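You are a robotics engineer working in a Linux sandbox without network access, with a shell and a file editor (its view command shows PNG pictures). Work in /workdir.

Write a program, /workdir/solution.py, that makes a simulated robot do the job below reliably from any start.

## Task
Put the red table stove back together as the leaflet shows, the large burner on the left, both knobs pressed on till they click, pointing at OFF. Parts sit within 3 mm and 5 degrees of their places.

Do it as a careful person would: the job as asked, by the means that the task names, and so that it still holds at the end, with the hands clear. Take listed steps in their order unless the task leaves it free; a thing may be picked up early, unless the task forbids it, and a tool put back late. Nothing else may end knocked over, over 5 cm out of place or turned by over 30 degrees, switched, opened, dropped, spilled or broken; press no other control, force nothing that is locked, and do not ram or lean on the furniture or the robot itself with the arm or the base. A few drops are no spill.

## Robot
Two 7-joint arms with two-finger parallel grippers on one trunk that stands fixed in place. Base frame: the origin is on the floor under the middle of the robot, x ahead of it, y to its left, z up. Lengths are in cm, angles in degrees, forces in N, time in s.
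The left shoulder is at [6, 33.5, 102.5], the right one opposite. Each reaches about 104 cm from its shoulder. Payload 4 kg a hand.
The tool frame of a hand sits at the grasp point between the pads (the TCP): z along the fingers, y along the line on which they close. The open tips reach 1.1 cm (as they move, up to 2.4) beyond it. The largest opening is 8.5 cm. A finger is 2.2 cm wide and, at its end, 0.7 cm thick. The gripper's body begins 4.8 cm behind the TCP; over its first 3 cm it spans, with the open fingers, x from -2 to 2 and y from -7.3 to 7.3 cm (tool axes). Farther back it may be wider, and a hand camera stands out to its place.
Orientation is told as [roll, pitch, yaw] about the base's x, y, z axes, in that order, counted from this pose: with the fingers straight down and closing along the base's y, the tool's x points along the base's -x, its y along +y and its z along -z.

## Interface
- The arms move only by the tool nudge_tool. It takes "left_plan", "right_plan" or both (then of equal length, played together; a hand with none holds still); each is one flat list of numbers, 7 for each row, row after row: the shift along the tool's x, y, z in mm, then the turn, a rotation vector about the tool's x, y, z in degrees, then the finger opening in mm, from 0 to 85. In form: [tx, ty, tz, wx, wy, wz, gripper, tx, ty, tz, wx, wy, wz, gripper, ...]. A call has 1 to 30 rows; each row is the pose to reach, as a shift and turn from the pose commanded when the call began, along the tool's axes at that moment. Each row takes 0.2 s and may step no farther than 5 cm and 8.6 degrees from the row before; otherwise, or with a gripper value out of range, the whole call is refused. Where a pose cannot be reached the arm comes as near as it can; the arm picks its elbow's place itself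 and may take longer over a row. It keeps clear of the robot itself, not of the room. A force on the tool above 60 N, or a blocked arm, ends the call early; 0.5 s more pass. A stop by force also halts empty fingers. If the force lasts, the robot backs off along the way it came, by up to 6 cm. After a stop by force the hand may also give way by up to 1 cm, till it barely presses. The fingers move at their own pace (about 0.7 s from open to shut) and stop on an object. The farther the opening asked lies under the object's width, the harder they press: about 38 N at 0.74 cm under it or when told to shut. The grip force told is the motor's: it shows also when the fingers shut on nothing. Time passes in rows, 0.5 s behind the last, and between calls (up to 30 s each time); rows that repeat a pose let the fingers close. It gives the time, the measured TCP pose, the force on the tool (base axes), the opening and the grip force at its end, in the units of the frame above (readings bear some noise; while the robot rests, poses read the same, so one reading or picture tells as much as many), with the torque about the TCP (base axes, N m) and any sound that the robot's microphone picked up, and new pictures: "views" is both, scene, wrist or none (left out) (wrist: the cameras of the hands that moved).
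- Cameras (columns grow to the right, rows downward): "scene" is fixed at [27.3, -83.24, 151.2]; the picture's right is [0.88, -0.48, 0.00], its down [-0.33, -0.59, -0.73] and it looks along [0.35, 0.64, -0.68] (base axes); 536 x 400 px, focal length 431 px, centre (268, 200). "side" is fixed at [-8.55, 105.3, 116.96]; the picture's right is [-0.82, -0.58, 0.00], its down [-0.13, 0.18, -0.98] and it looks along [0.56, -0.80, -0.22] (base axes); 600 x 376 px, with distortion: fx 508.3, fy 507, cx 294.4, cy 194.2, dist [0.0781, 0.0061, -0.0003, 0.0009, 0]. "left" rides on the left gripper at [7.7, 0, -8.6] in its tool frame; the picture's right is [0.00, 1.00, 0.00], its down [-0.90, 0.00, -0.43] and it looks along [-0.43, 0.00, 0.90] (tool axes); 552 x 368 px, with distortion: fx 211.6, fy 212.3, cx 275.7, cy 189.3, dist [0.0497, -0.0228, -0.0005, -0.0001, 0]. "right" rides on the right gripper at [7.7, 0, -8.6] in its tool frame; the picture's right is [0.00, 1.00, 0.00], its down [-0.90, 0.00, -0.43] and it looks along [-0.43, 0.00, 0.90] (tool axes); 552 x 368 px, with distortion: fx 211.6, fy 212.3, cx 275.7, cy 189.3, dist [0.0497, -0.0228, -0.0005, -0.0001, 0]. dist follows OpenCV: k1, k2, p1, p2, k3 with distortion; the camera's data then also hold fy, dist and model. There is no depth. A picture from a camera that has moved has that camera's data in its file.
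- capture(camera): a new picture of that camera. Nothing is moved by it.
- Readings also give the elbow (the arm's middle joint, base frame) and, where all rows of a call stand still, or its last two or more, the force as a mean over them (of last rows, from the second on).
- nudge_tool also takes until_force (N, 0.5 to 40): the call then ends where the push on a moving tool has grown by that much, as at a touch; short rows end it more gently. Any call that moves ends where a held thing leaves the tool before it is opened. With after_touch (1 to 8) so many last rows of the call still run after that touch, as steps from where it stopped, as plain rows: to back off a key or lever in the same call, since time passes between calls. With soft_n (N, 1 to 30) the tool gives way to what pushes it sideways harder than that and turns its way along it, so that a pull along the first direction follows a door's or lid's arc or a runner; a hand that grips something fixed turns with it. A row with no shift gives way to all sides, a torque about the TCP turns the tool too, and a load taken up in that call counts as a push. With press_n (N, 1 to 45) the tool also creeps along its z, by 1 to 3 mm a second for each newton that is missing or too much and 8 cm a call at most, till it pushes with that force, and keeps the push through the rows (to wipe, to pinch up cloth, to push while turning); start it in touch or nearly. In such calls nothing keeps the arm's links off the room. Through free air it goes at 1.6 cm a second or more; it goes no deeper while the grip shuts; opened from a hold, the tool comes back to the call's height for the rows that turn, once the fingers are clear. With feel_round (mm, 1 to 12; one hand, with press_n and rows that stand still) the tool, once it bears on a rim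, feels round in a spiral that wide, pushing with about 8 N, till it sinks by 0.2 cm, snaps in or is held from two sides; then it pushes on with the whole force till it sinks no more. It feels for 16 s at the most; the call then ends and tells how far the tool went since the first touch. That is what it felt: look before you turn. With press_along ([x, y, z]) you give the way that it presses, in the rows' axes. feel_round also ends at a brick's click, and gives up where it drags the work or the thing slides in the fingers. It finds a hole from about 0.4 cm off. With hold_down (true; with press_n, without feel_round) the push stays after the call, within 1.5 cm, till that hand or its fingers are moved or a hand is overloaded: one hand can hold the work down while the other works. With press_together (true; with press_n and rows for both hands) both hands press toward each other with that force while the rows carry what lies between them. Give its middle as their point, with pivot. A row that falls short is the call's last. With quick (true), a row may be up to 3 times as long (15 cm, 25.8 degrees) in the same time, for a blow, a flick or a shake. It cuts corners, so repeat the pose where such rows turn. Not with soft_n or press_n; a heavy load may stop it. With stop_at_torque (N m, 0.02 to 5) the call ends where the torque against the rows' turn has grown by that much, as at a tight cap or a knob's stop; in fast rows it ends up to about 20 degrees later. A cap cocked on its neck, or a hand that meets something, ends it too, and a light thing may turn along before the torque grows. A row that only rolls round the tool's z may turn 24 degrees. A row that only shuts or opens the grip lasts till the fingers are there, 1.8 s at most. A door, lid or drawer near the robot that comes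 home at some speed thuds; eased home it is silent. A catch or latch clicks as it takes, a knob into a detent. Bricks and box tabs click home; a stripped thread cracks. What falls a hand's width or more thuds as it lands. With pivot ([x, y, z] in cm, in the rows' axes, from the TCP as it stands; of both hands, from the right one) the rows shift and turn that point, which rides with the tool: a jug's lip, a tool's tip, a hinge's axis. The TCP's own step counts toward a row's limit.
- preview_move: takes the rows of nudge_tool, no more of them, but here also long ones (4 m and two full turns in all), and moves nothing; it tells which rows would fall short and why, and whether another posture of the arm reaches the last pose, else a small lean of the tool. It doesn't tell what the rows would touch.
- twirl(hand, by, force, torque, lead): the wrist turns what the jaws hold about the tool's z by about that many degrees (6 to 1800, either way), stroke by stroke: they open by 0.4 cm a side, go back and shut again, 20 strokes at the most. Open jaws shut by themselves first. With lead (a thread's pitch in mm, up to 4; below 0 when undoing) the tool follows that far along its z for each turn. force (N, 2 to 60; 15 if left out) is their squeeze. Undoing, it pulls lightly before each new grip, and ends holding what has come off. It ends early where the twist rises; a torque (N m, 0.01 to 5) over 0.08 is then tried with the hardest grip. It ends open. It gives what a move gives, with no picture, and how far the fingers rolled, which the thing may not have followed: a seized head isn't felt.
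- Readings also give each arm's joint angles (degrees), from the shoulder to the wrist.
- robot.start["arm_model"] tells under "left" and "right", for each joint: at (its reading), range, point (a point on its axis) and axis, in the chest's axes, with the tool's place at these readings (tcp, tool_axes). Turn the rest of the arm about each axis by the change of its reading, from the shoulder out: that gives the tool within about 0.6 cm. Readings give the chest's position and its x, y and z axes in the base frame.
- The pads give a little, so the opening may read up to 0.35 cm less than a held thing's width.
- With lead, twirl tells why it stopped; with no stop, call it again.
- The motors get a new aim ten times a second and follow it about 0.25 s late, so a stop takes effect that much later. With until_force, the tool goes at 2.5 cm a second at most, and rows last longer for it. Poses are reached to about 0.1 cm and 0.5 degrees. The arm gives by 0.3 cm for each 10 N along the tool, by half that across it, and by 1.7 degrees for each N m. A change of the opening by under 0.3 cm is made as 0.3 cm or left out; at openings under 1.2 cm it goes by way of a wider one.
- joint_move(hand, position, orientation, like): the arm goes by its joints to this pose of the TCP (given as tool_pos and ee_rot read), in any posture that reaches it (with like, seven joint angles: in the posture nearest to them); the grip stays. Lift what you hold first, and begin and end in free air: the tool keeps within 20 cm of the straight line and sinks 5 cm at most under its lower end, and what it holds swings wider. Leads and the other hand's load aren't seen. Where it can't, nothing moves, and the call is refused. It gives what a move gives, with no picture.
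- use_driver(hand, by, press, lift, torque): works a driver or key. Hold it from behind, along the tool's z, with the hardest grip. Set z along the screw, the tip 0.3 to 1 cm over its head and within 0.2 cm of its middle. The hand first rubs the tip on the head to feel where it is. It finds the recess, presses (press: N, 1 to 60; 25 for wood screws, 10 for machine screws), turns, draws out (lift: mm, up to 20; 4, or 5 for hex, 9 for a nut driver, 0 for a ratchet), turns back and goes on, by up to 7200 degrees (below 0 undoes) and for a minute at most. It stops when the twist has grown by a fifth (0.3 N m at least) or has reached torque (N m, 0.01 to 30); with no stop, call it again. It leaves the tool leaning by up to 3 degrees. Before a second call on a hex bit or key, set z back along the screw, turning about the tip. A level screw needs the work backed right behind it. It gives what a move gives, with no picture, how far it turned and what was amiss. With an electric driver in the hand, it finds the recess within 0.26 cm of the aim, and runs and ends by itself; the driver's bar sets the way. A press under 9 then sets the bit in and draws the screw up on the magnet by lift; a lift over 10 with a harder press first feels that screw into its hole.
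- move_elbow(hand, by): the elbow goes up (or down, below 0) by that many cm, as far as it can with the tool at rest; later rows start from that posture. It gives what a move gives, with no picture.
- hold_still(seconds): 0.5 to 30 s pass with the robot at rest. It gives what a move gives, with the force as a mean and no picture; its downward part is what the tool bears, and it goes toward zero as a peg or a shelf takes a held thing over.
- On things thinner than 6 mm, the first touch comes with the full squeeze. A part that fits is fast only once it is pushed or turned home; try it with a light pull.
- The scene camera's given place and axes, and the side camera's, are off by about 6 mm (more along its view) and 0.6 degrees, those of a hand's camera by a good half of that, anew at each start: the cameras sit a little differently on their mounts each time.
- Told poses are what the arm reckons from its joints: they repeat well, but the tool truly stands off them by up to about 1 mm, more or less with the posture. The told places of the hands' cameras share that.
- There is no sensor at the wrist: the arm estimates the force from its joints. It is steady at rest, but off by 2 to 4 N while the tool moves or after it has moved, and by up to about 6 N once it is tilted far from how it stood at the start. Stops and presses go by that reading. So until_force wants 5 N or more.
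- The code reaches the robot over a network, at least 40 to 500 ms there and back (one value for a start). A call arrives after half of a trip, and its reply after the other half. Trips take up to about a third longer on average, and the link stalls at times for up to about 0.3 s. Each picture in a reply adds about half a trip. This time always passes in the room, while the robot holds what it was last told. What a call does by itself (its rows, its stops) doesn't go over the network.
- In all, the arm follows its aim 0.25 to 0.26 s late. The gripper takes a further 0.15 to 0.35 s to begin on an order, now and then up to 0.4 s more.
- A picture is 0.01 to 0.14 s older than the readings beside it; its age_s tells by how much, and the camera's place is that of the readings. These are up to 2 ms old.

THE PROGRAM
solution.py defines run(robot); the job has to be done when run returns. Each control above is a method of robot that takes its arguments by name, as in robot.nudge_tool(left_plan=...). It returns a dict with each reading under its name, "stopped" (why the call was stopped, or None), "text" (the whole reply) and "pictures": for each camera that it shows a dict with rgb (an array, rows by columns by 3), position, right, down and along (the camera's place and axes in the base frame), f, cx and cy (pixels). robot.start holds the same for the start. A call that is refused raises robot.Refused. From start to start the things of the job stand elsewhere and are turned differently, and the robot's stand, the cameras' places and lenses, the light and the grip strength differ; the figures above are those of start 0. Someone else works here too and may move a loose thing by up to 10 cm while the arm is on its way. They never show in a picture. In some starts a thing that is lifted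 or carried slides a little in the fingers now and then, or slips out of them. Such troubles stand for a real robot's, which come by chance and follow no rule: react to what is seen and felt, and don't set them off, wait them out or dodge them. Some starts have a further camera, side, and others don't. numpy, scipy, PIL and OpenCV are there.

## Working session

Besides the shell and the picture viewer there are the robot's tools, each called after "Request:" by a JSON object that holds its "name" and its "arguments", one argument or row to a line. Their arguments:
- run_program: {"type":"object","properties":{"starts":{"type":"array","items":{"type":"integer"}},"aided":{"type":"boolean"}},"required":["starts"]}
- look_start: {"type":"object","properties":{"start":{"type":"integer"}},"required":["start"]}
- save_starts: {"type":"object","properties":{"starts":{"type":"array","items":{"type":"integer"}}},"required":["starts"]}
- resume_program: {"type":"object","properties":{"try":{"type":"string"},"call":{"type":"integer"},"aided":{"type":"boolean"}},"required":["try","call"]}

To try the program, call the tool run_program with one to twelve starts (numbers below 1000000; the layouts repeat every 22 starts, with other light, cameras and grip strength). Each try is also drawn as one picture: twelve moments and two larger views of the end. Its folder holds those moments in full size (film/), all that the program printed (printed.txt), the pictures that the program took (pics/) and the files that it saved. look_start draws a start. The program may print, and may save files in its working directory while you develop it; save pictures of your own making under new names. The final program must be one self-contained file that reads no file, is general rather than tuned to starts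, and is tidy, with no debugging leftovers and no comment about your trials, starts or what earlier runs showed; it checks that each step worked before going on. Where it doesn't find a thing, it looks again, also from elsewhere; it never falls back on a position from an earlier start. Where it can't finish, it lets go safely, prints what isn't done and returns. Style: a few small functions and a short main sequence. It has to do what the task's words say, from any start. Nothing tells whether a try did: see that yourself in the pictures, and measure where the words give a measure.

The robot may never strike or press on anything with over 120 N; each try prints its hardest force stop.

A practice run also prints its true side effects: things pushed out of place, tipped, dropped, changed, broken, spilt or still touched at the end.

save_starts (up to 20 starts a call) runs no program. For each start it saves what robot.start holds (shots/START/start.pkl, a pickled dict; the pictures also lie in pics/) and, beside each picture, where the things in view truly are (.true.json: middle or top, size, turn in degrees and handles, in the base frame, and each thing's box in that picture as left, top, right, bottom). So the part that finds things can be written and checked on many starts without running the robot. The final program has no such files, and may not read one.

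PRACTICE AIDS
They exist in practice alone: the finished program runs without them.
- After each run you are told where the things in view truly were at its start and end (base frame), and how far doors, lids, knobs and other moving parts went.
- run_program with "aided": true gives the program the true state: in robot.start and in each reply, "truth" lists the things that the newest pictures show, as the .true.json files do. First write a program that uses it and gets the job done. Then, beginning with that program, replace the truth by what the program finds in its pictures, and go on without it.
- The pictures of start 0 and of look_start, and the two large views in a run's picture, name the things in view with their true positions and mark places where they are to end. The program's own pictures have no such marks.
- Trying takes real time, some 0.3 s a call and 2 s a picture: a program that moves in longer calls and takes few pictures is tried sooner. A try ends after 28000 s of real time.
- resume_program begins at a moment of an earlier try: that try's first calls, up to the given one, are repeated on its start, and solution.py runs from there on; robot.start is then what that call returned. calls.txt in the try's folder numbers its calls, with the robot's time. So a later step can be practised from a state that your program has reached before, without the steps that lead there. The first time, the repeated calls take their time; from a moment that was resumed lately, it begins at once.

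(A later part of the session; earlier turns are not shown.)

```bash
cd /workdir && wc -l core.py && cmp core.py core_v029.py && sed -n 1,330p core.py
```

```text
1509 core.py
"""Puts the red table stove back together in the leaflet's order.

The hand cameras are calibrated on the stove and then find the parts. Each part is measured on the
table, in the hand and at its place, lowered in by touch, and checked. Lengths are in cm, angles in
degrees. A pose is a 4 x 4 matrix; a hand's stance is x, y, z, heading, tilt and roll.
"""
from contextlib import suppress
from dataclasses import dataclass, field
from functools import cache
from itertools import product

import cv2
import numpy as np
from numpy.linalg import inv, norm
from scipy.optimize import least_squares
from scipy.spatial.transform import Rotation

UP = np.array([0, 0, 1.0])
CAMERA = np.array([7.7, 0, -8.6])
CAMERA_PITCH = 25.5
UPPER_ARM, FOREARM, HAND = 42.1, 31.4, 31.0
ELBOW_UP = [-15, 18, -20, 90, 8, 48, 0]
WIDE_OPEN = 8.5
ATTEMPTS = 8
STEEP, TIPPING = 20, 45
PLAINLY_SEEN, FAIRLY_SEEN, HARDLY_SEEN = 24, 8.5, 5.5
MEETING = np.array([56, 0, 100.0])

# The stove's frame lies in the middle of its top, x toward its back.
STOVE_HALF = np.array([11.5, 20.5])
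STOVE_HEIGHT = 6.0
USUAL_TABLE_HEIGHT = 74.0
TABLE_FRONT = -26
BURNERS = {"large": np.array([2.8, 10.5, 0]), "small": np.array([2.8, -10.5, 0])}
SPINDLES = {"left": np.array([-8.3, 4, 0]), "right": np.array([-8.3, -4, 0])}
LABEL_FROM_SPINDLE = np.array([3.27, 0.07, 0])
SEAT_HEIGHT, SPINDLE_HEIGHT = 1.4, 1.8
WORK_HALF_WIDTH = 61

PALE, DARK, BRASS, RED, GREY = range(5)
WOOD = np.array([185, 145, 104.0])


class Setback(Exception):
    """Something went wrong that may be tried again."""


class GiveUp(Exception):
    """The job cannot be finished."""


# ---------------------------------------------------------------- geometry

def toward(degrees):
    angle = np.radians(degrees)
    return np.stack([np.cos(angle), np.sin(angle), 0 * angle], -1)


def wrap(degrees, period=360):
    return (degrees + period / 2) % period - period / 2


def ramp(value, low, high):
    return np.clip((value - low) / (high - low), 0, 1)


def grid(half_x, half_y, step):
    x, y = np.meshgrid(np.arange(-half_x, half_x + 1e-6, step), np.arange(-half_y, half_y + 1e-6, step))
    return np.c_[x.ravel(), y.ravel(), np.zeros(x.size)]


def make_pose(position, rotation):
    pose = np.zeros((*np.shape(position)[:-1], 4, 4))
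    pose[..., :3, :3], pose[..., :3, 3], pose[..., 3, 3] = rotation, position, 1
    return pose


def upright(position, yaw=0):
    return make_pose(position, Rotation.from_euler("z", yaw, degrees=True).as_matrix())


def motion(change):
    """The pose made of a shift and a rotation vector."""
    return make_pose(change[..., :3], Rotation.from_rotvec(change[..., 3:], degrees=True).as_matrix())


def change_of(pose):
    return np.r_[pose[:3, 3], Rotation.from_matrix(pose[:3, :3]).as_rotvec(degrees=True)]


def apply(pose, points):
    return points @ np.swapaxes(pose[..., :3, :3], -1, -2) + (pose[:, None, :3, 3] if pose.ndim > 2 else pose[:3, 3])


def yaw_of(pose):
    return np.degrees(np.arctan2(pose[1, 0] - pose[0, 1], pose[0, 0] + pose[1, 1]))


def lean_of(pose):
    return np.degrees(np.arccos(np.clip(pose[2, 2], -1, 1)))


def hand_pose(stance):
    """At heading 0 the camera is on the far side of the hand; tilt leans the wrist back."""
    heading, tilt, roll = stance[3:]
    return make_pose(stance[:3], Rotation.from_euler("ZXY", [heading, roll, -tilt], degrees=True).as_matrix()
                     * [1, -1, -1])


def stance_of(pose):
    heading, roll, pitch = Rotation.from_matrix(pose[:3, :3] * [1, -1, -1]).as_euler("ZXY", degrees=True)
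    return np.r_[pose[:3, 3], heading, -pitch, roll]


def raised(stance, height):
    return stance + np.r_[UP * height, 0, 0, 0]


def fingertip(opening):
    """How far the fingertips reach beyond the TCP."""
    return np.sqrt(5.75 ** 2 - (opening / 2 - 0.55) ** 2) - 3.3


@cache
def hand_hull(opening):
    """Points on the fingers, body, wrist and camera, in the tool frame."""
    sections = ((0, 1.1, 0.75), (1, 1.1, 1.05), (2.3, 1.1, 1.4), (3.75, 1.35, 2), (5, 1.95, 3.1))
    fingers = [(x, side * (opening / 2 + y), fingertip(opening) - back) for back, half, thick in sections
               for x in (-half, 0, half) for side in (-1, 1) for y in (0, thick)]
    knuckles = [(x, side * (5.4 + 0.23 * opening), z) for x in (-2, 2) for side in (-1, 1) for z in (-6.5, -8.5)]
    wrist = [4.5 * toward(angle) + UP * z for angle in range(0, 360, 45) for z in (-7, -11, -15, -23, -31)]
    camera = [CAMERA + (x, y, z) for x in (-2, 2) for y in (-2, 2) for z in (-2, 1.5)]
    return np.array(fingers + knuckles + wrist + camera)


def hand_outlines(opening):
    """Polygons, in the tool frame, that cover the hand in its own camera's picture."""
    finger = np.array([(1.1, 0, 0.1), (1.1, 0.9, 0.1), (1.1, 1.6, -3.1), (1.1, 3.1, -3.5), (1.1, 3.5, -4),
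                       (1.1, 7.5 - opening / 5, -8), (-2, -0.1, -8), (-1.1, -0.05, -3.5), (-1.1, -0.05, 0.1)])
    finger += [0, opening / 2, fingertip(opening)]
    return finger, finger * [1, -1, 1], np.array([(2, -6, -5.1), (2, 6, -5.1), (2, 6, -8), (2, -6, -8)])


# ---------------------------------------------------------------- the parts

def circle(radius, top, bottom=None, count=36):
    """Edge points: x, y, outward normal, and height where the wall is hidden and where it shows.
    A negative radius makes a hole."""
    normals = toward(np.linspace(0, 360, count, endpoint=False))[:, :2]
    return np.c_[radius * normals, normals, np.tile([top, top if bottom is None else bottom], (count, 1))]


def drum(radius, top, bottom, count=24):
    """Edge points round a cylinder seen from any side. Those on its straight flanks have no normal."""
    flanks = [[side * radius, 0, 0, 0, z, z] for side in (-1, 1) for z in np.linspace(bottom, top, 5)[1:-1]]
    return np.r_[circle(radius, top, bottom, count), flanks]


def bars(start, end, width, top, bottom, yaws):
    """Edge points along both sides of radial bars."""
    return np.array([[*(along * toward(yaw) + width / 2 * toward(yaw + side))[:2], *toward(yaw + side)[:2], top, bottom]
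                     for yaw in yaws for along in np.linspace(start, end, 8) for side in (-90, 90)])


def crossing(along, width, height):
    """Edge points across a bar on the x axis."""
    return np.array([[along, y, 1, 0, height, height] for y in np.linspace(-width, width, 4) / 2])


def patch(colour, radii, height, yaws=range(0, 360, 30)):
    """Surface points: x, y, z and the colour that they should show."""
    return np.array([[*(radius * toward(yaw))[:2], height, colour] for radius in radii for yaw in yaws])


@dataclass
class Shape:
    """How a thing looks: its round edges and its face, then the edges and marks that tell its yaw.
    That holds from above only, unless it is all round."""
    rims: np.ndarray
    face: np.ndarray
    spokes: np.ndarray = field(default_factory=lambda: np.zeros((0, 6)))
    marks: np.ndarray = None
    all_round: bool = False


@dataclass
class Grip:
    """A way to hold a part. The pads' lowest corner stands at height low and covers bite of the part;
    back and side move it off the middle; headings go in steps from the part's yaw. Play is how far the
    part may shift and turn in the fingers: along and about the heading, the closing line and the vertical."""
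    width: float
    opening: float
    low: float
    bite: float
    back: float = 0
    side: float = 0
    roll: float = 0
    step: float = 15
    play: tuple = (0.15, 0.15, 0.15, 1, 3, 0)

    def stance(self, pose, heading, tilt):
        """The hand's stance on a part in that pose, tilted so against the part's axis."""
        slope, way = np.tan(np.radians(abs(tilt))), np.sign(tilt)
        if abs(tilt) < 60:
            back = self.back + way * (min(self.bite / slope, 2.2 * np.cos(np.radians(tilt))) - self.bite * slope) / 2
            height, on_pad = self.low, np.array([-1.1 * way, 0, fingertip(self.width)])
        else:
            back, height, on_pad = self.back, self.low + self.bite / 2, (fingertip(self.width) - 0.7) * UP
        hand = hand_pose(np.r_[self.side * toward(heading + 90) - back * toward(heading) + height * UP,
                               heading, tilt, self.roll])
        return stance_of(pose @ upright(0 * UP, -yaw_of(pose)) @ hand @ upright(-on_pad))


@dataclass(eq=False)
class Kind:
    """A kind of part. Its profile lists the radius and height of the circles that it may rest on. Its foot
    stands at level over the stove's top when it is home and sinks by depth on the way in. Its looks repeat
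    every period degrees; turning grips can hold it any way round. One that can lie on its side has a side view.
    A small part that lies upside down is a kind of its own, the other side."""
    name: str
    radius: float
    profile: list
    level: float
    depth: float
    shape: Shape
    grips: list
    period: float = 1e-6
    turning_grips: list = None
    side_view: Shape = None
    other_side: "Kind" = None
    upside_down: bool = False

    @property
    def height(self):
        return self.profile[-1][1]

    def with_underside(self, rims, face, low, bite):
        profile = [(radius, self.height - z) for radius, z in reversed(self.profile)]
        grips = round_grip(self.radius, low, bite, play=(0.15, 0.15, 0.15, 1, 6, 0))
        self.other_side = Kind(self.name, self.radius, profile, 0, 0, Shape(rims, face), grips,
                               other_side=self, upside_down=True)
        return self

    def hull(self):
        """Points round its foot and its top, which enclose it."""
        return np.concatenate([self.radius * toward(np.arange(0, 360, 30)) + z * UP for z in (0, self.height)])

    def bearing_points(self):
        return np.concatenate([radius * toward(np.arange(0, 360, 36)) + z * UP for radius, z in self.profile])


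@dataclass(eq=False)
class Part:
    """A part, its pose as last known, which is in doubt after a setback, and the plans tried on it."""
    kind: Kind
    pose: np.ndarray
    in_doubt: bool = False
    tried: list = field(default_factory=list)

    @property
    def middle(self):
        return apply(self.pose, self.kind.height / 2 * UP)

    @property
    def top(self):
        return apply(self.pose, self.kind.hull())[:, 2].max()

    def turn_over(self):
        """Describes the same part, where it is, by its other side."""
        self.kind, self.pose = self.kind.other_side, self.pose @ motion(np.r_[self.kind.height * UP, 180, 0, 0])


@dataclass
class Load:
    """A part in the fingers, with its pose in the tool frame as it was gripped and as last seen.
    One that has swung out of sight may hang lower by sag."""
    part: Part
    grip: Grip
    gripped: np.ndarray
    pose: np.ndarray
    sag: float = 0


@dataclass(eq=False)
class Step:
    """A kind of part and where it goes, in the stove's frame. It is aimed at a landmark that stands
    on the same axis at that level; with no landmark, at the spindle by its OFF label."""
    name: str
    kind: Kind
    spot: np.ndarray
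    yaw: float = 0
    landmark: Shape = None
    landmark_level: float = 0
    snaps: bool = False


def round_grip(radius, low, bite, **details):
    return [Grip(2 * radius, 2 * radius + 1.6, low, bite, **details)]


def seat_shape(outer, hole):
    return Shape(np.r_[circle(-hole, SEAT_HEIGHT), circle(outer, SEAT_HEIGHT)],
                 patch(PALE, [(outer + hole) / 2], SEAT_HEIGHT))


def rim_shape(radius):
    return Shape(circle(radius, 1.2, 1.15, count=48), patch(PALE, [radius - 0.2], 1.2))


def drip_ring(size, radius, hole):
    shape = Shape(np.r_[rim_shape(radius).rims, circle(-hole, 0.3, 0.2)], patch(PALE, [hole + 1.2, radius - 1.6], 0.3))
    grips = [Grip(0.45, 1.5, 0.42, 0.45, side=side * (radius - 0.56), roll=-18 * side,
                  play=(0.15, 0.15, 0.25, 7, 3, 5)) for side in (-1, 1)]
    return Kind(f"{size} drip ring", radius, [(radius - 0.8, 0), (radius, 1.2)], 0, 1.4, shape, grips)


def burner_cup(size, radius, recess, stem):
    shape = Shape(np.r_[circle(radius - 0.1, 2.8), circle(-recess, 2.75)], patch(PALE, [0.6, radius - 0.45], 2.8))
    body = np.r_[patch(GREY, [radius - 0.7], 1.8), patch(GREY, [0.5], 0.4, (0, 120, 240))]
    side_view = Shape(np.r_[drum(radius, 2.75, 1.25), drum(stem, 0, 0, count=8)], body, all_round=True)
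    kind = Kind(f"{size} burner cup", radius, [(stem, 0), (radius, 1.2), (radius, 2.8)], 0.2, 1.2, shape,
                round_grip(radius, 1.35, 0.7), side_view=side_view)
    return kind.with_underside(np.r_[circle(radius - 0.15, 1.6), circle(stem, 2.8)],
                               patch(PALE, [radius - 0.7], 1.6), 0.25, 0.7)


def burner_crown(size, radius, recess, stem):
    shape = Shape(np.r_[circle(radius - 0.1, 1.7), circle(-recess, 1.65)], patch(BRASS, [0.5, radius - 0.7], 1.7))
    kind = Kind(f"{size} burner crown", radius, [(stem, 0), (radius, 0.7), (radius, 1.7)], 2.3, 0.7, shape,
                round_grip(radius, 0.55, 0.6))
```

```bash
cd /workdir && sed -n 330,760p core.py
```

```text
                round_grip(radius, 0.55, 0.6))
    return kind.with_underside(np.r_[circle(radius, 1.05), circle(stem, 1.65)],
                               patch(BRASS, [0.5, radius - 0.6], 1.2), 0.15, 0.45)


def burner_cap(size, radius, stem):
    shape = Shape(circle(radius, 1.0, 0.7, count=48), patch(DARK, [0.8, radius - 0.6], 1.1))
    kind = Kind(f"{size} burner cap", radius, [(stem, 0), (radius, 0.7), (radius - 0.2, 1.2)], 3.4, 0.6, shape,
                round_grip(radius, 0.45, 0.35))
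    return kind.with_underside(np.r_[circle(radius, 0.6, 0.3, count=48), circle(stem, 1.1, count=16)],
                               patch(DARK, [0.8, radius - 0.6], 0.6), 0.05, 0.35)


def pan_support(size, radius, hoop):
    arms = (0, 90, 180, 270)
    shape = Shape(np.r_[circle(hoop + 0.3, 0.55, 0.1), circle(0.3 - hoop, 0.55, 0.1)],
                  patch(DARK, [hoop], 0.4, range(0, 360, 15)), bars(3.6, radius - 0.3, 0.5, 5.45, 4.6, arms),
                  patch(DARK, np.linspace(3.6, radius - 0.3, 8), 5.1, arms), all_round=True)
    grips = [Grip(0.5, 2.6, 2.5, 2, back=hoop - 0.2, step=90, play=(0.15, 0.1, 0.15, 2, 6, 2))]
    return Kind(f"{size} pan support", radius, [(hoop + 0.3, 0), (0.72 * radius, 5.5)], 0.3, 0.9, shape, grips,
                period=90, side_view=shape)


def bezel():
    face = patch(PALE, [1.1, 1.6], 0.8)
    shape = Shape(np.r_[circle(2.08, 0.8), circle(-0.64, 0.8, count=24)], face)
    kind = Kind("bezel", 2.2, [(2.2, 0), (2.1, 0.8)], 0, 0.8, shape, round_grip(2.2, 0.15, 0.4))
    return kind.with_underside(np.r_[circle(2.2, 0.8), circle(-0.71, 0.8, count=24)], face, 0.15, 0.4)


def knob():
    pointer = np.r_[bars(0.35, 1.25, 0.35, 2.5, 2.5, [0]), crossing(0.19, 0.2, 2.5), crossing(1.41, 0.2, 2.5)]
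    shape = Shape(circle(1.71, 0.95, 0.1), patch(DARK, [0.8, 1.3], 1.2), pointer,
                  patch(PALE, np.linspace(0.35, 1.25, 8), 2.5, [0]))
    by_the_fin = [Grip(1.2, 2.8, 1.35, 0.6, step=360, play=(0.1, 0.06, 0.15, 0.7, 0.7, 1))]
    fin = np.r_[patch(DARK, [0.4, 1.3], 1.7, (0, 180)), patch(DARK, [0.4, 1.3], 2.2, (0, 180))]
    side_view = Shape(np.r_[drum(1.7, 1.15, 0.05), bars(-1.45, 1.45, 1.15, 2.45, 2.45, [0])],
                      np.r_[patch(DARK, [1.4], 0.6, range(0, 360, 60)), fin], all_round=True)
    return Kind("knob", 1.7, [(1.7, 0), (1.7, 1.2), (0.6, 2.5)], 0.8, 1.0, shape, by_the_fin, period=360,
                turning_grips=round_grip(1.7, 0.2, 0.6), side_view=side_view)


SEATS = {"large": seat_shape(2.0, 1.36), "small": seat_shape(1.6, 1.15)}
RINGS = {"large": drip_ring("large", 6.72, 2.3), "small": drip_ring("small", 5.92, 1.9)}
CUPS = {"large": burner_cup("large", 2.7, 1.8, 1.06), "small": burner_cup("small", 2.2, 1.39, 0.86)}
CROWNS = {"large": burner_crown("large", 2.9, 1.3, 1.46), "small": burner_crown("small", 2.4, 1.0, 1.07)}
CAPS = {"large": burner_cap("large", 2.7, 1.0), "small": burner_cap("small", 2.2, 0.7)}
SUPPORTS = {"large": pan_support("large", 7.8, 5.58), "small": pan_support("small", 7.0, 4.78)}
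BEZEL, KNOB = bezel(), knob()


def leaflet_steps():
    layers = ((RINGS, 0, lambda size: (SEATS[size], 0)),
              (CUPS, 0, lambda size: (SEATS[size], 0)),
              (CROWNS, 0, lambda size: (CUPS[size].shape, CUPS[size].level)),
              (CAPS, 0, lambda size: (CROWNS[size].shape, CROWNS[size].level)),
              (SUPPORTS, 45, lambda size: (rim_shape(RINGS[size].radius), 0)))
    return ([Step(kinds[size].name, kinds[size], spot, yaw, *landmark(size))
             for kinds, yaw, landmark in layers for size, spot in BURNERS.items()]
            + [Step(f"{side} {kind.name}", kind, spot, snaps=kind is KNOB)
               for kind in (BEZEL, KNOB) for side, spot in SPINDLES.items()])


# ---------------------------------------------------------------- seeing

def remounted(eye, axes, mount):
    """A camera's place and axes, corrected by its mount's shift and turn."""
    return eye + mount[:3] @ axes, Rotation.from_rotvec(mount[3:], degrees=True).as_matrix() @ axes


class View:
    """A hand camera's picture, with its edges, its colours and the part of it that the hand leaves free."""

    def __init__(self, picture, mount, balance, hidden):
        self.picture, self.hidden = picture, hidden
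        self.told = np.array(picture["position"]), np.array([picture[axis] for axis in ("right", "down", "along")])
        self.eye, self.axes = remounted(*self.told, mount)
        self.rgb = cv2.GaussianBlur(np.float32(picture["rgb"] * balance), (0, 0), 0.7)
        self.seen = np.pad(np.ones(np.subtract(self.rgb.shape[:2], 2), np.uint8), 1)
        for outline in hidden:
            cv2.fillPoly(self.seen, [np.int32(self.pixel(outline).round())], 0)
        self.seen = cv2.erode(self.seen, np.ones((5, 5), np.uint8))
        self.edges, self.colours = self.thin_edges(), self.colour_shares()

    def thin_edges(self):
        """Edge strength up to 1, as a complex number whose angle is twice the edge's."""
        slope = (cv2.Sobel(self.rgb, -1, 1, 0) + 1j * cv2.Sobel(self.rgb, -1, 0, 1)) / 8
        power = np.float32((np.abs(slope) ** 2).sum(-1))
        return (slope ** 2).sum(-1) / (cv2.dilate(power, np.ones((3, 3))) + 60)

    def colour_shares(self):
        red, green, blue = np.moveaxis(np.maximum(self.rgb, 0) + 4, -1, 0)
        grey = ramp(np.minimum(green, blue) / red, 0.66, 0.8)
        return np.dstack([grey * ramp(red, 60, 110), np.maximum(grey, ramp(red, 90, 60)) * ramp(red, 160, 90),
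                          ramp((green - blue) / red, 0.28, 0.38),
                          ramp((red - green) / red, 0.25, 0.4) * ramp(blue / green, 0.84, 0.92), grey])

    def pixel(self, points):
        right, down, along = np.moveaxis(np.float32((points - self.eye) @ self.axes.T), -1, 0)
        x, y = right / np.maximum(along, 0.5), down / np.maximum(along, 0.5)
        k1, k2, p1, p2, k3 = np.float32(self.picture.get("dist", np.zeros(5)))
        square = np.minimum(x * x + y * y, 2.5)
        gain = 1 + square * (k1 + square * (k2 + square * k3))
        u = self.picture["f"] * (x * gain + 2 * p1 * x * y + p2 * (square + 2 * x * x))
        v = self.picture.get("fy", self.picture["f"]) * (y * gain + 2 * p2 * x * y + p1 * (square + 2 * y * y))
        return np.stack([u + self.picture["cx"], v + self.picture["cy"]], -1)

    def index(self, points):
        pixel, (rows, columns) = np.int32(self.pixel(points) + 0.5), self.seen.shape
        return pixel[..., 1].clip(0, rows - 1), pixel[..., 0].clip(0, columns - 1)

    def trust(self, points):
        """Views from straight above count most."""
        slope = norm(points[:, :2] - self.eye[:2], axis=1) / (self.eye[2] - points[:, 2])
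        return 1 / (1 + (2 * slope) ** 4)

    def outline(self, edges, poses):
        """Where a thing's edge points stand as seen from here, and their normals in the picture."""
        points, axis = apply(poses, edges[:, [0, 1, 4]]), poses[..., None, :3, 2]
        outward = edges[:, 2:4] @ np.swapaxes(poses[..., :3, :2], -1, -2)
        along = edges[:, 2:4] @ np.swapaxes(poses[..., :3, [1, 0]] * [1, -1], -1, -2)
        sight, flank = self.eye - poses[..., None, :3, 3], ~edges[:, 2:4].any(axis=1)
        lower = (np.einsum("...i,...i", self.eye - points, outward) > 0) == ((sight * axis).sum(-1) > 0)
        points = points + (lower * (edges[:, 5] - edges[:, 4]))[..., None] * axis
        if flank.any():
            across = np.cross(axis, sight) / norm(np.cross(axis, sight), axis=-1, keepdims=True)
            points[..., flank, :] += edges[flank, :1] * (across - poses[..., None, :3, 0])
            along[..., flank, :] = axis
        normals = np.cross(points - self.eye, along) @ self.axes[:2].T
        return points, normals / np.hypot(normals[..., :1], normals[..., 1:])

    def shows(self, shape, points, poses):
        """Which points of a shape in these poses are in sight."""
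        sight = self.eye - poses[..., :3, 3]
        facing = (sight * poses[..., :3, 2]).sum(-1) > 0.2 * norm(sight, axis=-1)
        return (self.seen[self.index(points)] > 0) & (facing | shape.all_round)[..., None]

    def colour_match(self, face, poses):
        index = self.index(apply(poses, face[:, :3]))
        seen = self.seen[index]
        return (self.colours[(*index, face[:, 3].astype(int))] * seen).sum(-1) / (seen.sum(-1) + 1)

    def edge_offsets(self, points, normals, reach):
        """How many pixels across each point the clearest edge within reach lies, and whether there is one."""
        steps = np.arange(-reach - 1, reach + 1.01, 0.25)
        lines = np.float32(self.pixel(points)[:, None] + steps[:, None] * normals[:, None])
        colours = cv2.remap(self.rgb, lines[..., 0], lines[..., 1], cv2.INTER_CUBIC)
        contrast = norm(colours[:, 6:] - colours[:, :-6], axis=-1)
        peaks = contrast[:, 1:-1] * (contrast[:, 1:-1] >= np.maximum(contrast[:, 2:], contrast[:, :-2]))
        best = np.argmax(peaks / (1 + (steps[4:-4] / reach) ** 2), axis=1)
        return steps[best + 4], peaks[np.arange(len(points)), best] > 6


def colours_at(views, points):
    """The share of each colour at these points, over all views."""
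    weights = [view.seen[view.index(points)] * view.trust(points) for view in views]
    total = sum(view.colours[view.index(points)] * weight[:, None] for view, weight in zip(views, weights))
    return total / (sum(weights)[:, None] + 1e-3)


def likeness(views, shape, poses):
    """How well the shape, in each of these poses, agrees with the pictures: 0 to 1."""
    if len(poses) > 5000:
        return np.concatenate([likeness(views, shape, half) for half in np.array_split(poses, 2)])
    total, weights = np.zeros(len(poses)), np.zeros(len(poses))
    trusts = np.array([view.trust(poses[:, :3, 3]) for view in views])
    for view, trust in zip(views, trusts / trusts.max(axis=0)):
        near = trust > 0.1
        points, normals = view.outline(shape.rims, poses[near])
        seen = view.shows(shape, points, poses[near])
        agreement = (view.edges[view.index(points)] * (normals[..., 0] - 1j * normals[..., 1]) ** 2).real
        edge = (agreement * seen).sum(-1) / (seen.sum(-1) + 1)
        weight = ramp(seen.mean(-1), 0.2, 1) * trust[near]
        total[near] += weight * edge * (0.35 + 0.65 * view.colour_match(shape.face, poses[near]))
        weights[near] += weight
    return total / (weights + 0.03)


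def best_yaw(views, shape, pose, span=180):
    """The pose turned about its axis, by span at most, till the shape's marks agree with the pictures."""
    if shape.marks is None:
        return pose
    turns = np.array(sorted(np.arange(-span, span + 1), key=abs))
    trials = pose @ motion(turns[:, None] * np.r_[0, 0, 0, UP])
    return trials[np.argmax(sum(view.colour_match(shape.marks, trials) for view in views))]


def fit(views, shape, pose, change, spread, pivot):
    """Pulls a pose onto the pictures' edges by a change in the pivot's frame, starting from the given change.
    Gives the pose, the share of its outline that agrees with the pictures, and the change."""
    edges = np.r_[shape.rims, shape.spokes]
    for reach in (5, 4, 3, 3, 2, 2, 2, 2):
        trial, slopes, offsets, visible = pivot @ motion(change) @ inv(pivot) @ pose, [], [], 0
        for view in views:
            points, normals = view.outline(edges, trial)
            offset, clear = view.edge_offsets(points, normals, reach)
            seen = view.shows(shape, points, trial)
            by_shift = np.stack([((view.pixel(points + 0.01 * axis) - view.pixel(points)) * normals).sum(-1) / 0.01
                                 for axis in pivot[:3, :3].T], -1)
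            by_turn = np.radians(np.cross(apply(inv(pivot), points) - change[:3], by_shift))
            slopes.append(np.c_[by_shift, by_turn][seen & clear] * spread)
            offsets.append(offset[seen & clear])
            visible += seen.sum()
        slopes, offsets = np.concatenate(slopes), np.concatenate(offsets)
        weighted = slopes.T * 0.3 / (1 + (2.5 * offsets / reach) ** 2)
        strayed = change / (spread + 1e-9)
        pull = 1 / (1 + strayed ** 2 / 4)
        change = change + spread * np.linalg.solve(weighted @ slopes + np.diag(pull), weighted @ offsets - pull * strayed)
    return trial, np.sum(np.abs(offsets) < 1.3) / max(visible, 0.3 * len(edges)), change


def fittest(score, draws, step, scales=(1, 0.5, 0.25), brood=25):
    """The best changes that can be bred from these, in finer and finer random steps; the very best first."""
    random = np.random.default_rng(0)
    best = draws[np.argsort(-score(draws))[:max(6, len(draws) // 100)]]
    for scale in scales:
        broods = best[:, None] + scale * step * random.normal(size=(len(best), brood, 6))
        broods[:, 0] = best
        best = broods[np.arange(len(best)), score(broods.reshape(-1, 6)).reshape(-1, brood).argmax(axis=1)]
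    return best[np.argsort(-score(best))]


def locate(views, shape, guess, spread, pivot=None, span=20, colour=0.45, draws=2500):
    """The pose of the shape near the guess, or None where it is not to be seen. Spread tells how far it is
    expected to stray along and about the axes of the pivot, which is the guess itself unless given."""
    def changed(changes):
        return pivot @ motion(changes) @ inv(pivot) @ guess

    def unlikeliness(changes):
        return np.log1p((changes / (spread + 1e-9)) ** 2 / 4).sum(-1)

    pivot, spread = guess if pivot is None else pivot, np.array(spread, float)
    starts = fittest(lambda changes: likeness(views, shape, changed(changes)) - 0.016 * unlikeliness(changes),
                     spread * np.random.default_rng(0).normal(size=(draws, 6)), 0.3 * spread)
    finds = []
    for start in [np.zeros(6), *starts[:6]]:
        turned = guess @ inv(changed(start)) @ best_yaw(views, shape, changed(start), span)
        pose, share, change = fit(views, shape, turned, start, spread, pivot)
        if share > 0.66 and all(max(view.colour_match(patches, pose) for view in views) >= colour
                                for patches in (shape.face, shape.marks) if patches is not None):
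            finds.append((share - 0.04 * unlikeliness(change), pose))
    return max(finds, key=lambda find: find[0])[1] if finds else None


def evidence(views, shape, pose):
    """How many of the shape's edge points a picture bears out closely, on average, less a share of them all."""
    total = 0
    for view in views:
        points, normals = view.outline(np.r_[shape.rims, shape.spokes], pose)
        offsets, clear = view.edge_offsets(points, normals, 2)
        total += np.sum((clear * np.exp(-(offsets / 0.8) ** 2) - 0.3) * view.shows(shape, points, pose))
    return total / len(views)


def lying(spread):
    """The spread of a thing that lies flat on a known surface."""
    return spread, spread, 0, 0, 0, 8


def locate_label(view, guess, depths=(1.2, 0.8, 0.6, 0.6)):
    """The middle of the white word OFF near the guessed pose, or None."""
    for depth in depths:
        points = apply(guess, grid(depth, 1.5, 0.03))
        pixels = np.float32(view.pixel(points))[None]
        green = cv2.remap(view.rgb[..., 1], pixels[..., 0], pixels[..., 1], cv2.INTER_LINEAR)[0]
        ground, peak = np.percentile(green, (20, 99))
        if peak - ground < 25:
            return None
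        ink = np.maximum(green - ground - 0.3 * (peak - ground), 0)
        middle = ink @ points / ink.sum()
        guess = make_pose(middle, guess[:3, :3])
    spread = np.sqrt(ink @ ((points - middle) ** 2).sum(-1) / ink.sum())
    return middle if spread < 0.68 and view.seen[view.index(points)].all() else None


# ---------------------------------------------------------------- an arm

class Arm:
    def __init__(self, robot, side):
        self.robot, self.side, self.reading = robot, side, robot.start
        self.sign = 1 if side == "left" else -1
        self.shoulder = np.array([6, 33.5 * self.sign, 102.5])
        self.opening, self.load = WIDE_OPEN, None
        self.mount, self.balance = np.zeros(6), np.ones(3)

    @property
    def pose(self):
        turn = Rotation.from_euler("xyz", self.reading[f"{self.side}_ee_rot"], degrees=True).as_matrix()
        return make_pose(self.reading[f"{self.side}_tool_pos"], turn * [-1, 1, -1])

    @property
    def stance(self):
        return stance_of(self.pose)

    @property
    def width(self):
        return self.reading[f"{self.side}_gripper_width"]

    def bearing(self, point):
        return np.degrees(np.arctan2(point[1] - self.shoulder[1], point[0] - self.shoulder[0]))

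    def strain(self, stances):
        """By how much these stances would overstretch the arm, or bend its wrist too much or the wrong way."""
        heading, tilt, roll = stances[..., 3], np.radians(stances[..., 4:5]), np.radians(stances[..., 5:])
        fingers = np.sin(tilt) * toward(heading) + np.cos(tilt) * (np.sin(roll) * toward(heading + 90) - np.cos(roll) * UP)
        wrist = stances[..., :3] - HAND * fingers - self.shoulder
        reach, out = norm(wrist, axis=-1), norm(wrist[..., :2], axis=-1)
        cosine = (FOREARM ** 2 + reach ** 2 - UPPER_ARM ** 2) / (2 * FOREARM * reach)
        forearm = np.arctan2(out, -wrist[..., 2]) - np.arccos(np.clip(cosine, -1, 1))
        bend = np.degrees(forearm - np.arctan2((fingers * wrist)[..., :2].sum(-1) / out, -fingers[..., 2]))
        return np.max([0 * out, reach - 71, 33 - out, (8 - bend) / 3, (bend - 100) / 3], axis=0)

    def raise_elbow(self):
        """Brings the elbow back up where it has drifted to one side."""
        elbow = self.reading[f"{self.side}_elbow"] - self.shoulder
        wrist = apply(self.pose, -HAND * UP) - self.shoulder
        if abs(np.cross(wrist, elbow)[2]) > 11 * norm(wrist[:2]):
            self.reading = self.robot.move_elbow(hand=self.side, by=20)

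    def unfold(self):
        """Brings the arm, elbow up, over its half of the table with the camera facing down."""
        for x, y, z in ((62, 36, 106), (62, 36, 99), (68, 30, 104), (58, 28, 112), (66, 40, 96)):
            with suppress(self.robot.Refused):
                self.reading = self.robot.joint_move(hand=self.side, position=[x, y * self.sign, z],
                                                     orientation=[0, CAMERA_PITCH, 180], like=ELBOW_UP)
                return self.check_load()
        raise Setback("the arm found no way to unfold")

    def check_load(self):
        if self.load and ("left the tool" in (self.reading["stopped"] or "") or self.width < 0.15):
            self.unload()
            raise Setback("it slipped out of the fingers")

    def take(self, part, grip):
        """Notes that the part, where it is, is now in the hand."""
        self.load = Load(part, grip, inv(self.pose) @ part.pose, inv(self.pose) @ part.pose)

    def unload(self):
        """Notes that the held part has left the hand here."""
        self.load.part.pose, self.load = self.pose @ self.load.pose, None

    def command(self, stances, **options):
        """One call with a row for each stance. Tells whether a touch ended it."""
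        changes = [change_of(inv(self.pose) @ hand_pose(stance)) for stance in stances]
        rows = [np.r_[10 * change[:3], change[3:], 10 * self.opening] for change in changes]
        self.reading = self.robot.nudge_tool(**{f"{self.side}_plan": np.concatenate(rows).tolist()}, **options)
        self.check_load()
        stopped = self.reading["stopped"]
        if stopped and not options:
            raise Setback(stopped)
        if "out of reach" in self.reading["text"]:
            raise Setback("the hand does not get there")
        return bool(stopped)

    def follow(self, stances, pace=4.0, **options):
        """Goes through the stances at pace cm a row, easing in and out."""
        path = np.array([self.stance, *stances])
        steps = np.diff(path, axis=0)
        rows = np.maximum(norm(steps[:, :3], axis=1) / pace, norm(steps[:, 3:], axis=1) / min(7, 2.5 * pace))
        marks = np.r_[0, np.cumsum(rows + 1e-6)]
        calls = int(np.ceil(marks[-1] / 26))
        count = np.arange(int(np.ceil(marks[-1] / calls)) + 2)
        speeds = np.r_[np.minimum(np.minimum(count, count[::-1]) + 1, 3), 0]
        for call in range(calls):
            along = (call + np.cumsum(speeds) / speeds.sum()) * marks[-1] / calls
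            if self.command(np.transpose([np.interp(along, marks, column) for column in path.T]), **options):
                return True
        return False

    def glide(self, pose):
        """Goes straight to that pose, turning the shortest way."""
        for legs_left in (4, 3, 2, 1):
            change = change_of(inv(self.pose) @ pose) / legs_left
            self.command([stance_of(self.pose @ motion(share * change)) for share in np.linspace(0, 1, 8)])
            self.raise_elbow()

    def settle(self, stance):
        """Goes to a nearby stance, and takes out what error is left."""
        for _ in range(3):
            error = stance - self.stance
            if norm(error[:2]) > 0.06 or abs(error[2]) > 0.15 or norm(error[3:]) > 0.8:
                self.follow([stance], pace=1)

    def set_fingers(self, opening):
        self.opening = opening
        self.command([self.stance] * 3)

    def grip(self, grip):
        self.set_fingers(0)
        if abs(self.width - grip.width) > (0.3 if grip.width < 1 else 0.5):
            raise Setback("the fingers did not get it")

    def press_down(self, force, rows, **options):
        """Pushes straight down with that force. Tells whether a snap was heard."""
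        self.command([self.stance] * rows, press_n=force, press_along=(-self.pose[2, :3]).tolist(), **options)
        return any(sound in self.reading["text"] for sound in ("snap", "click"))

    def view(self):
        picture = self.robot.capture(camera=self.side)["pictures"][self.side]
        return View(picture, self.mount, self.balance,
                    [apply(self.pose, outline) for outline in hand_outlines(self.width)])

    def redrawn(self, view):
        return View(view.picture, self.mount, self.balance, view.hidden)


# ---------------------------------------------------------------- the table and the way over it

class Cell:
    """The two arms and what is known to stand on the table."""

    def __init__(self, robot, steps):
        self.arms, self.steps = [Arm(robot, "left"), Arm(robot, "right")], steps
        self.stove, self.leaflet = None, None
        self.loose, self.placed, self.aims = [], {}, {}
        self.surveys = 0

    def steps_left(self):
        return [step for step in self.steps if step not in self.placed]

    def goal(self, step):
        """The pose that the step's part is to have."""
        return self.aims.get(step, self.stove @ upright(step.spot + step.kind.level * UP, step.yaw))

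    def on_stove(self, points, pad=0.0):
        return (np.abs(apply(inv(self.stove), points)[..., :2]) < STOVE_HALF + pad).all(-1)

    def ground(self, points, pad=0.0):
        return self.stove[2, 3] - STOVE_HEIGHT * ~self.on_stove(points, pad)

    def parts(self):
```

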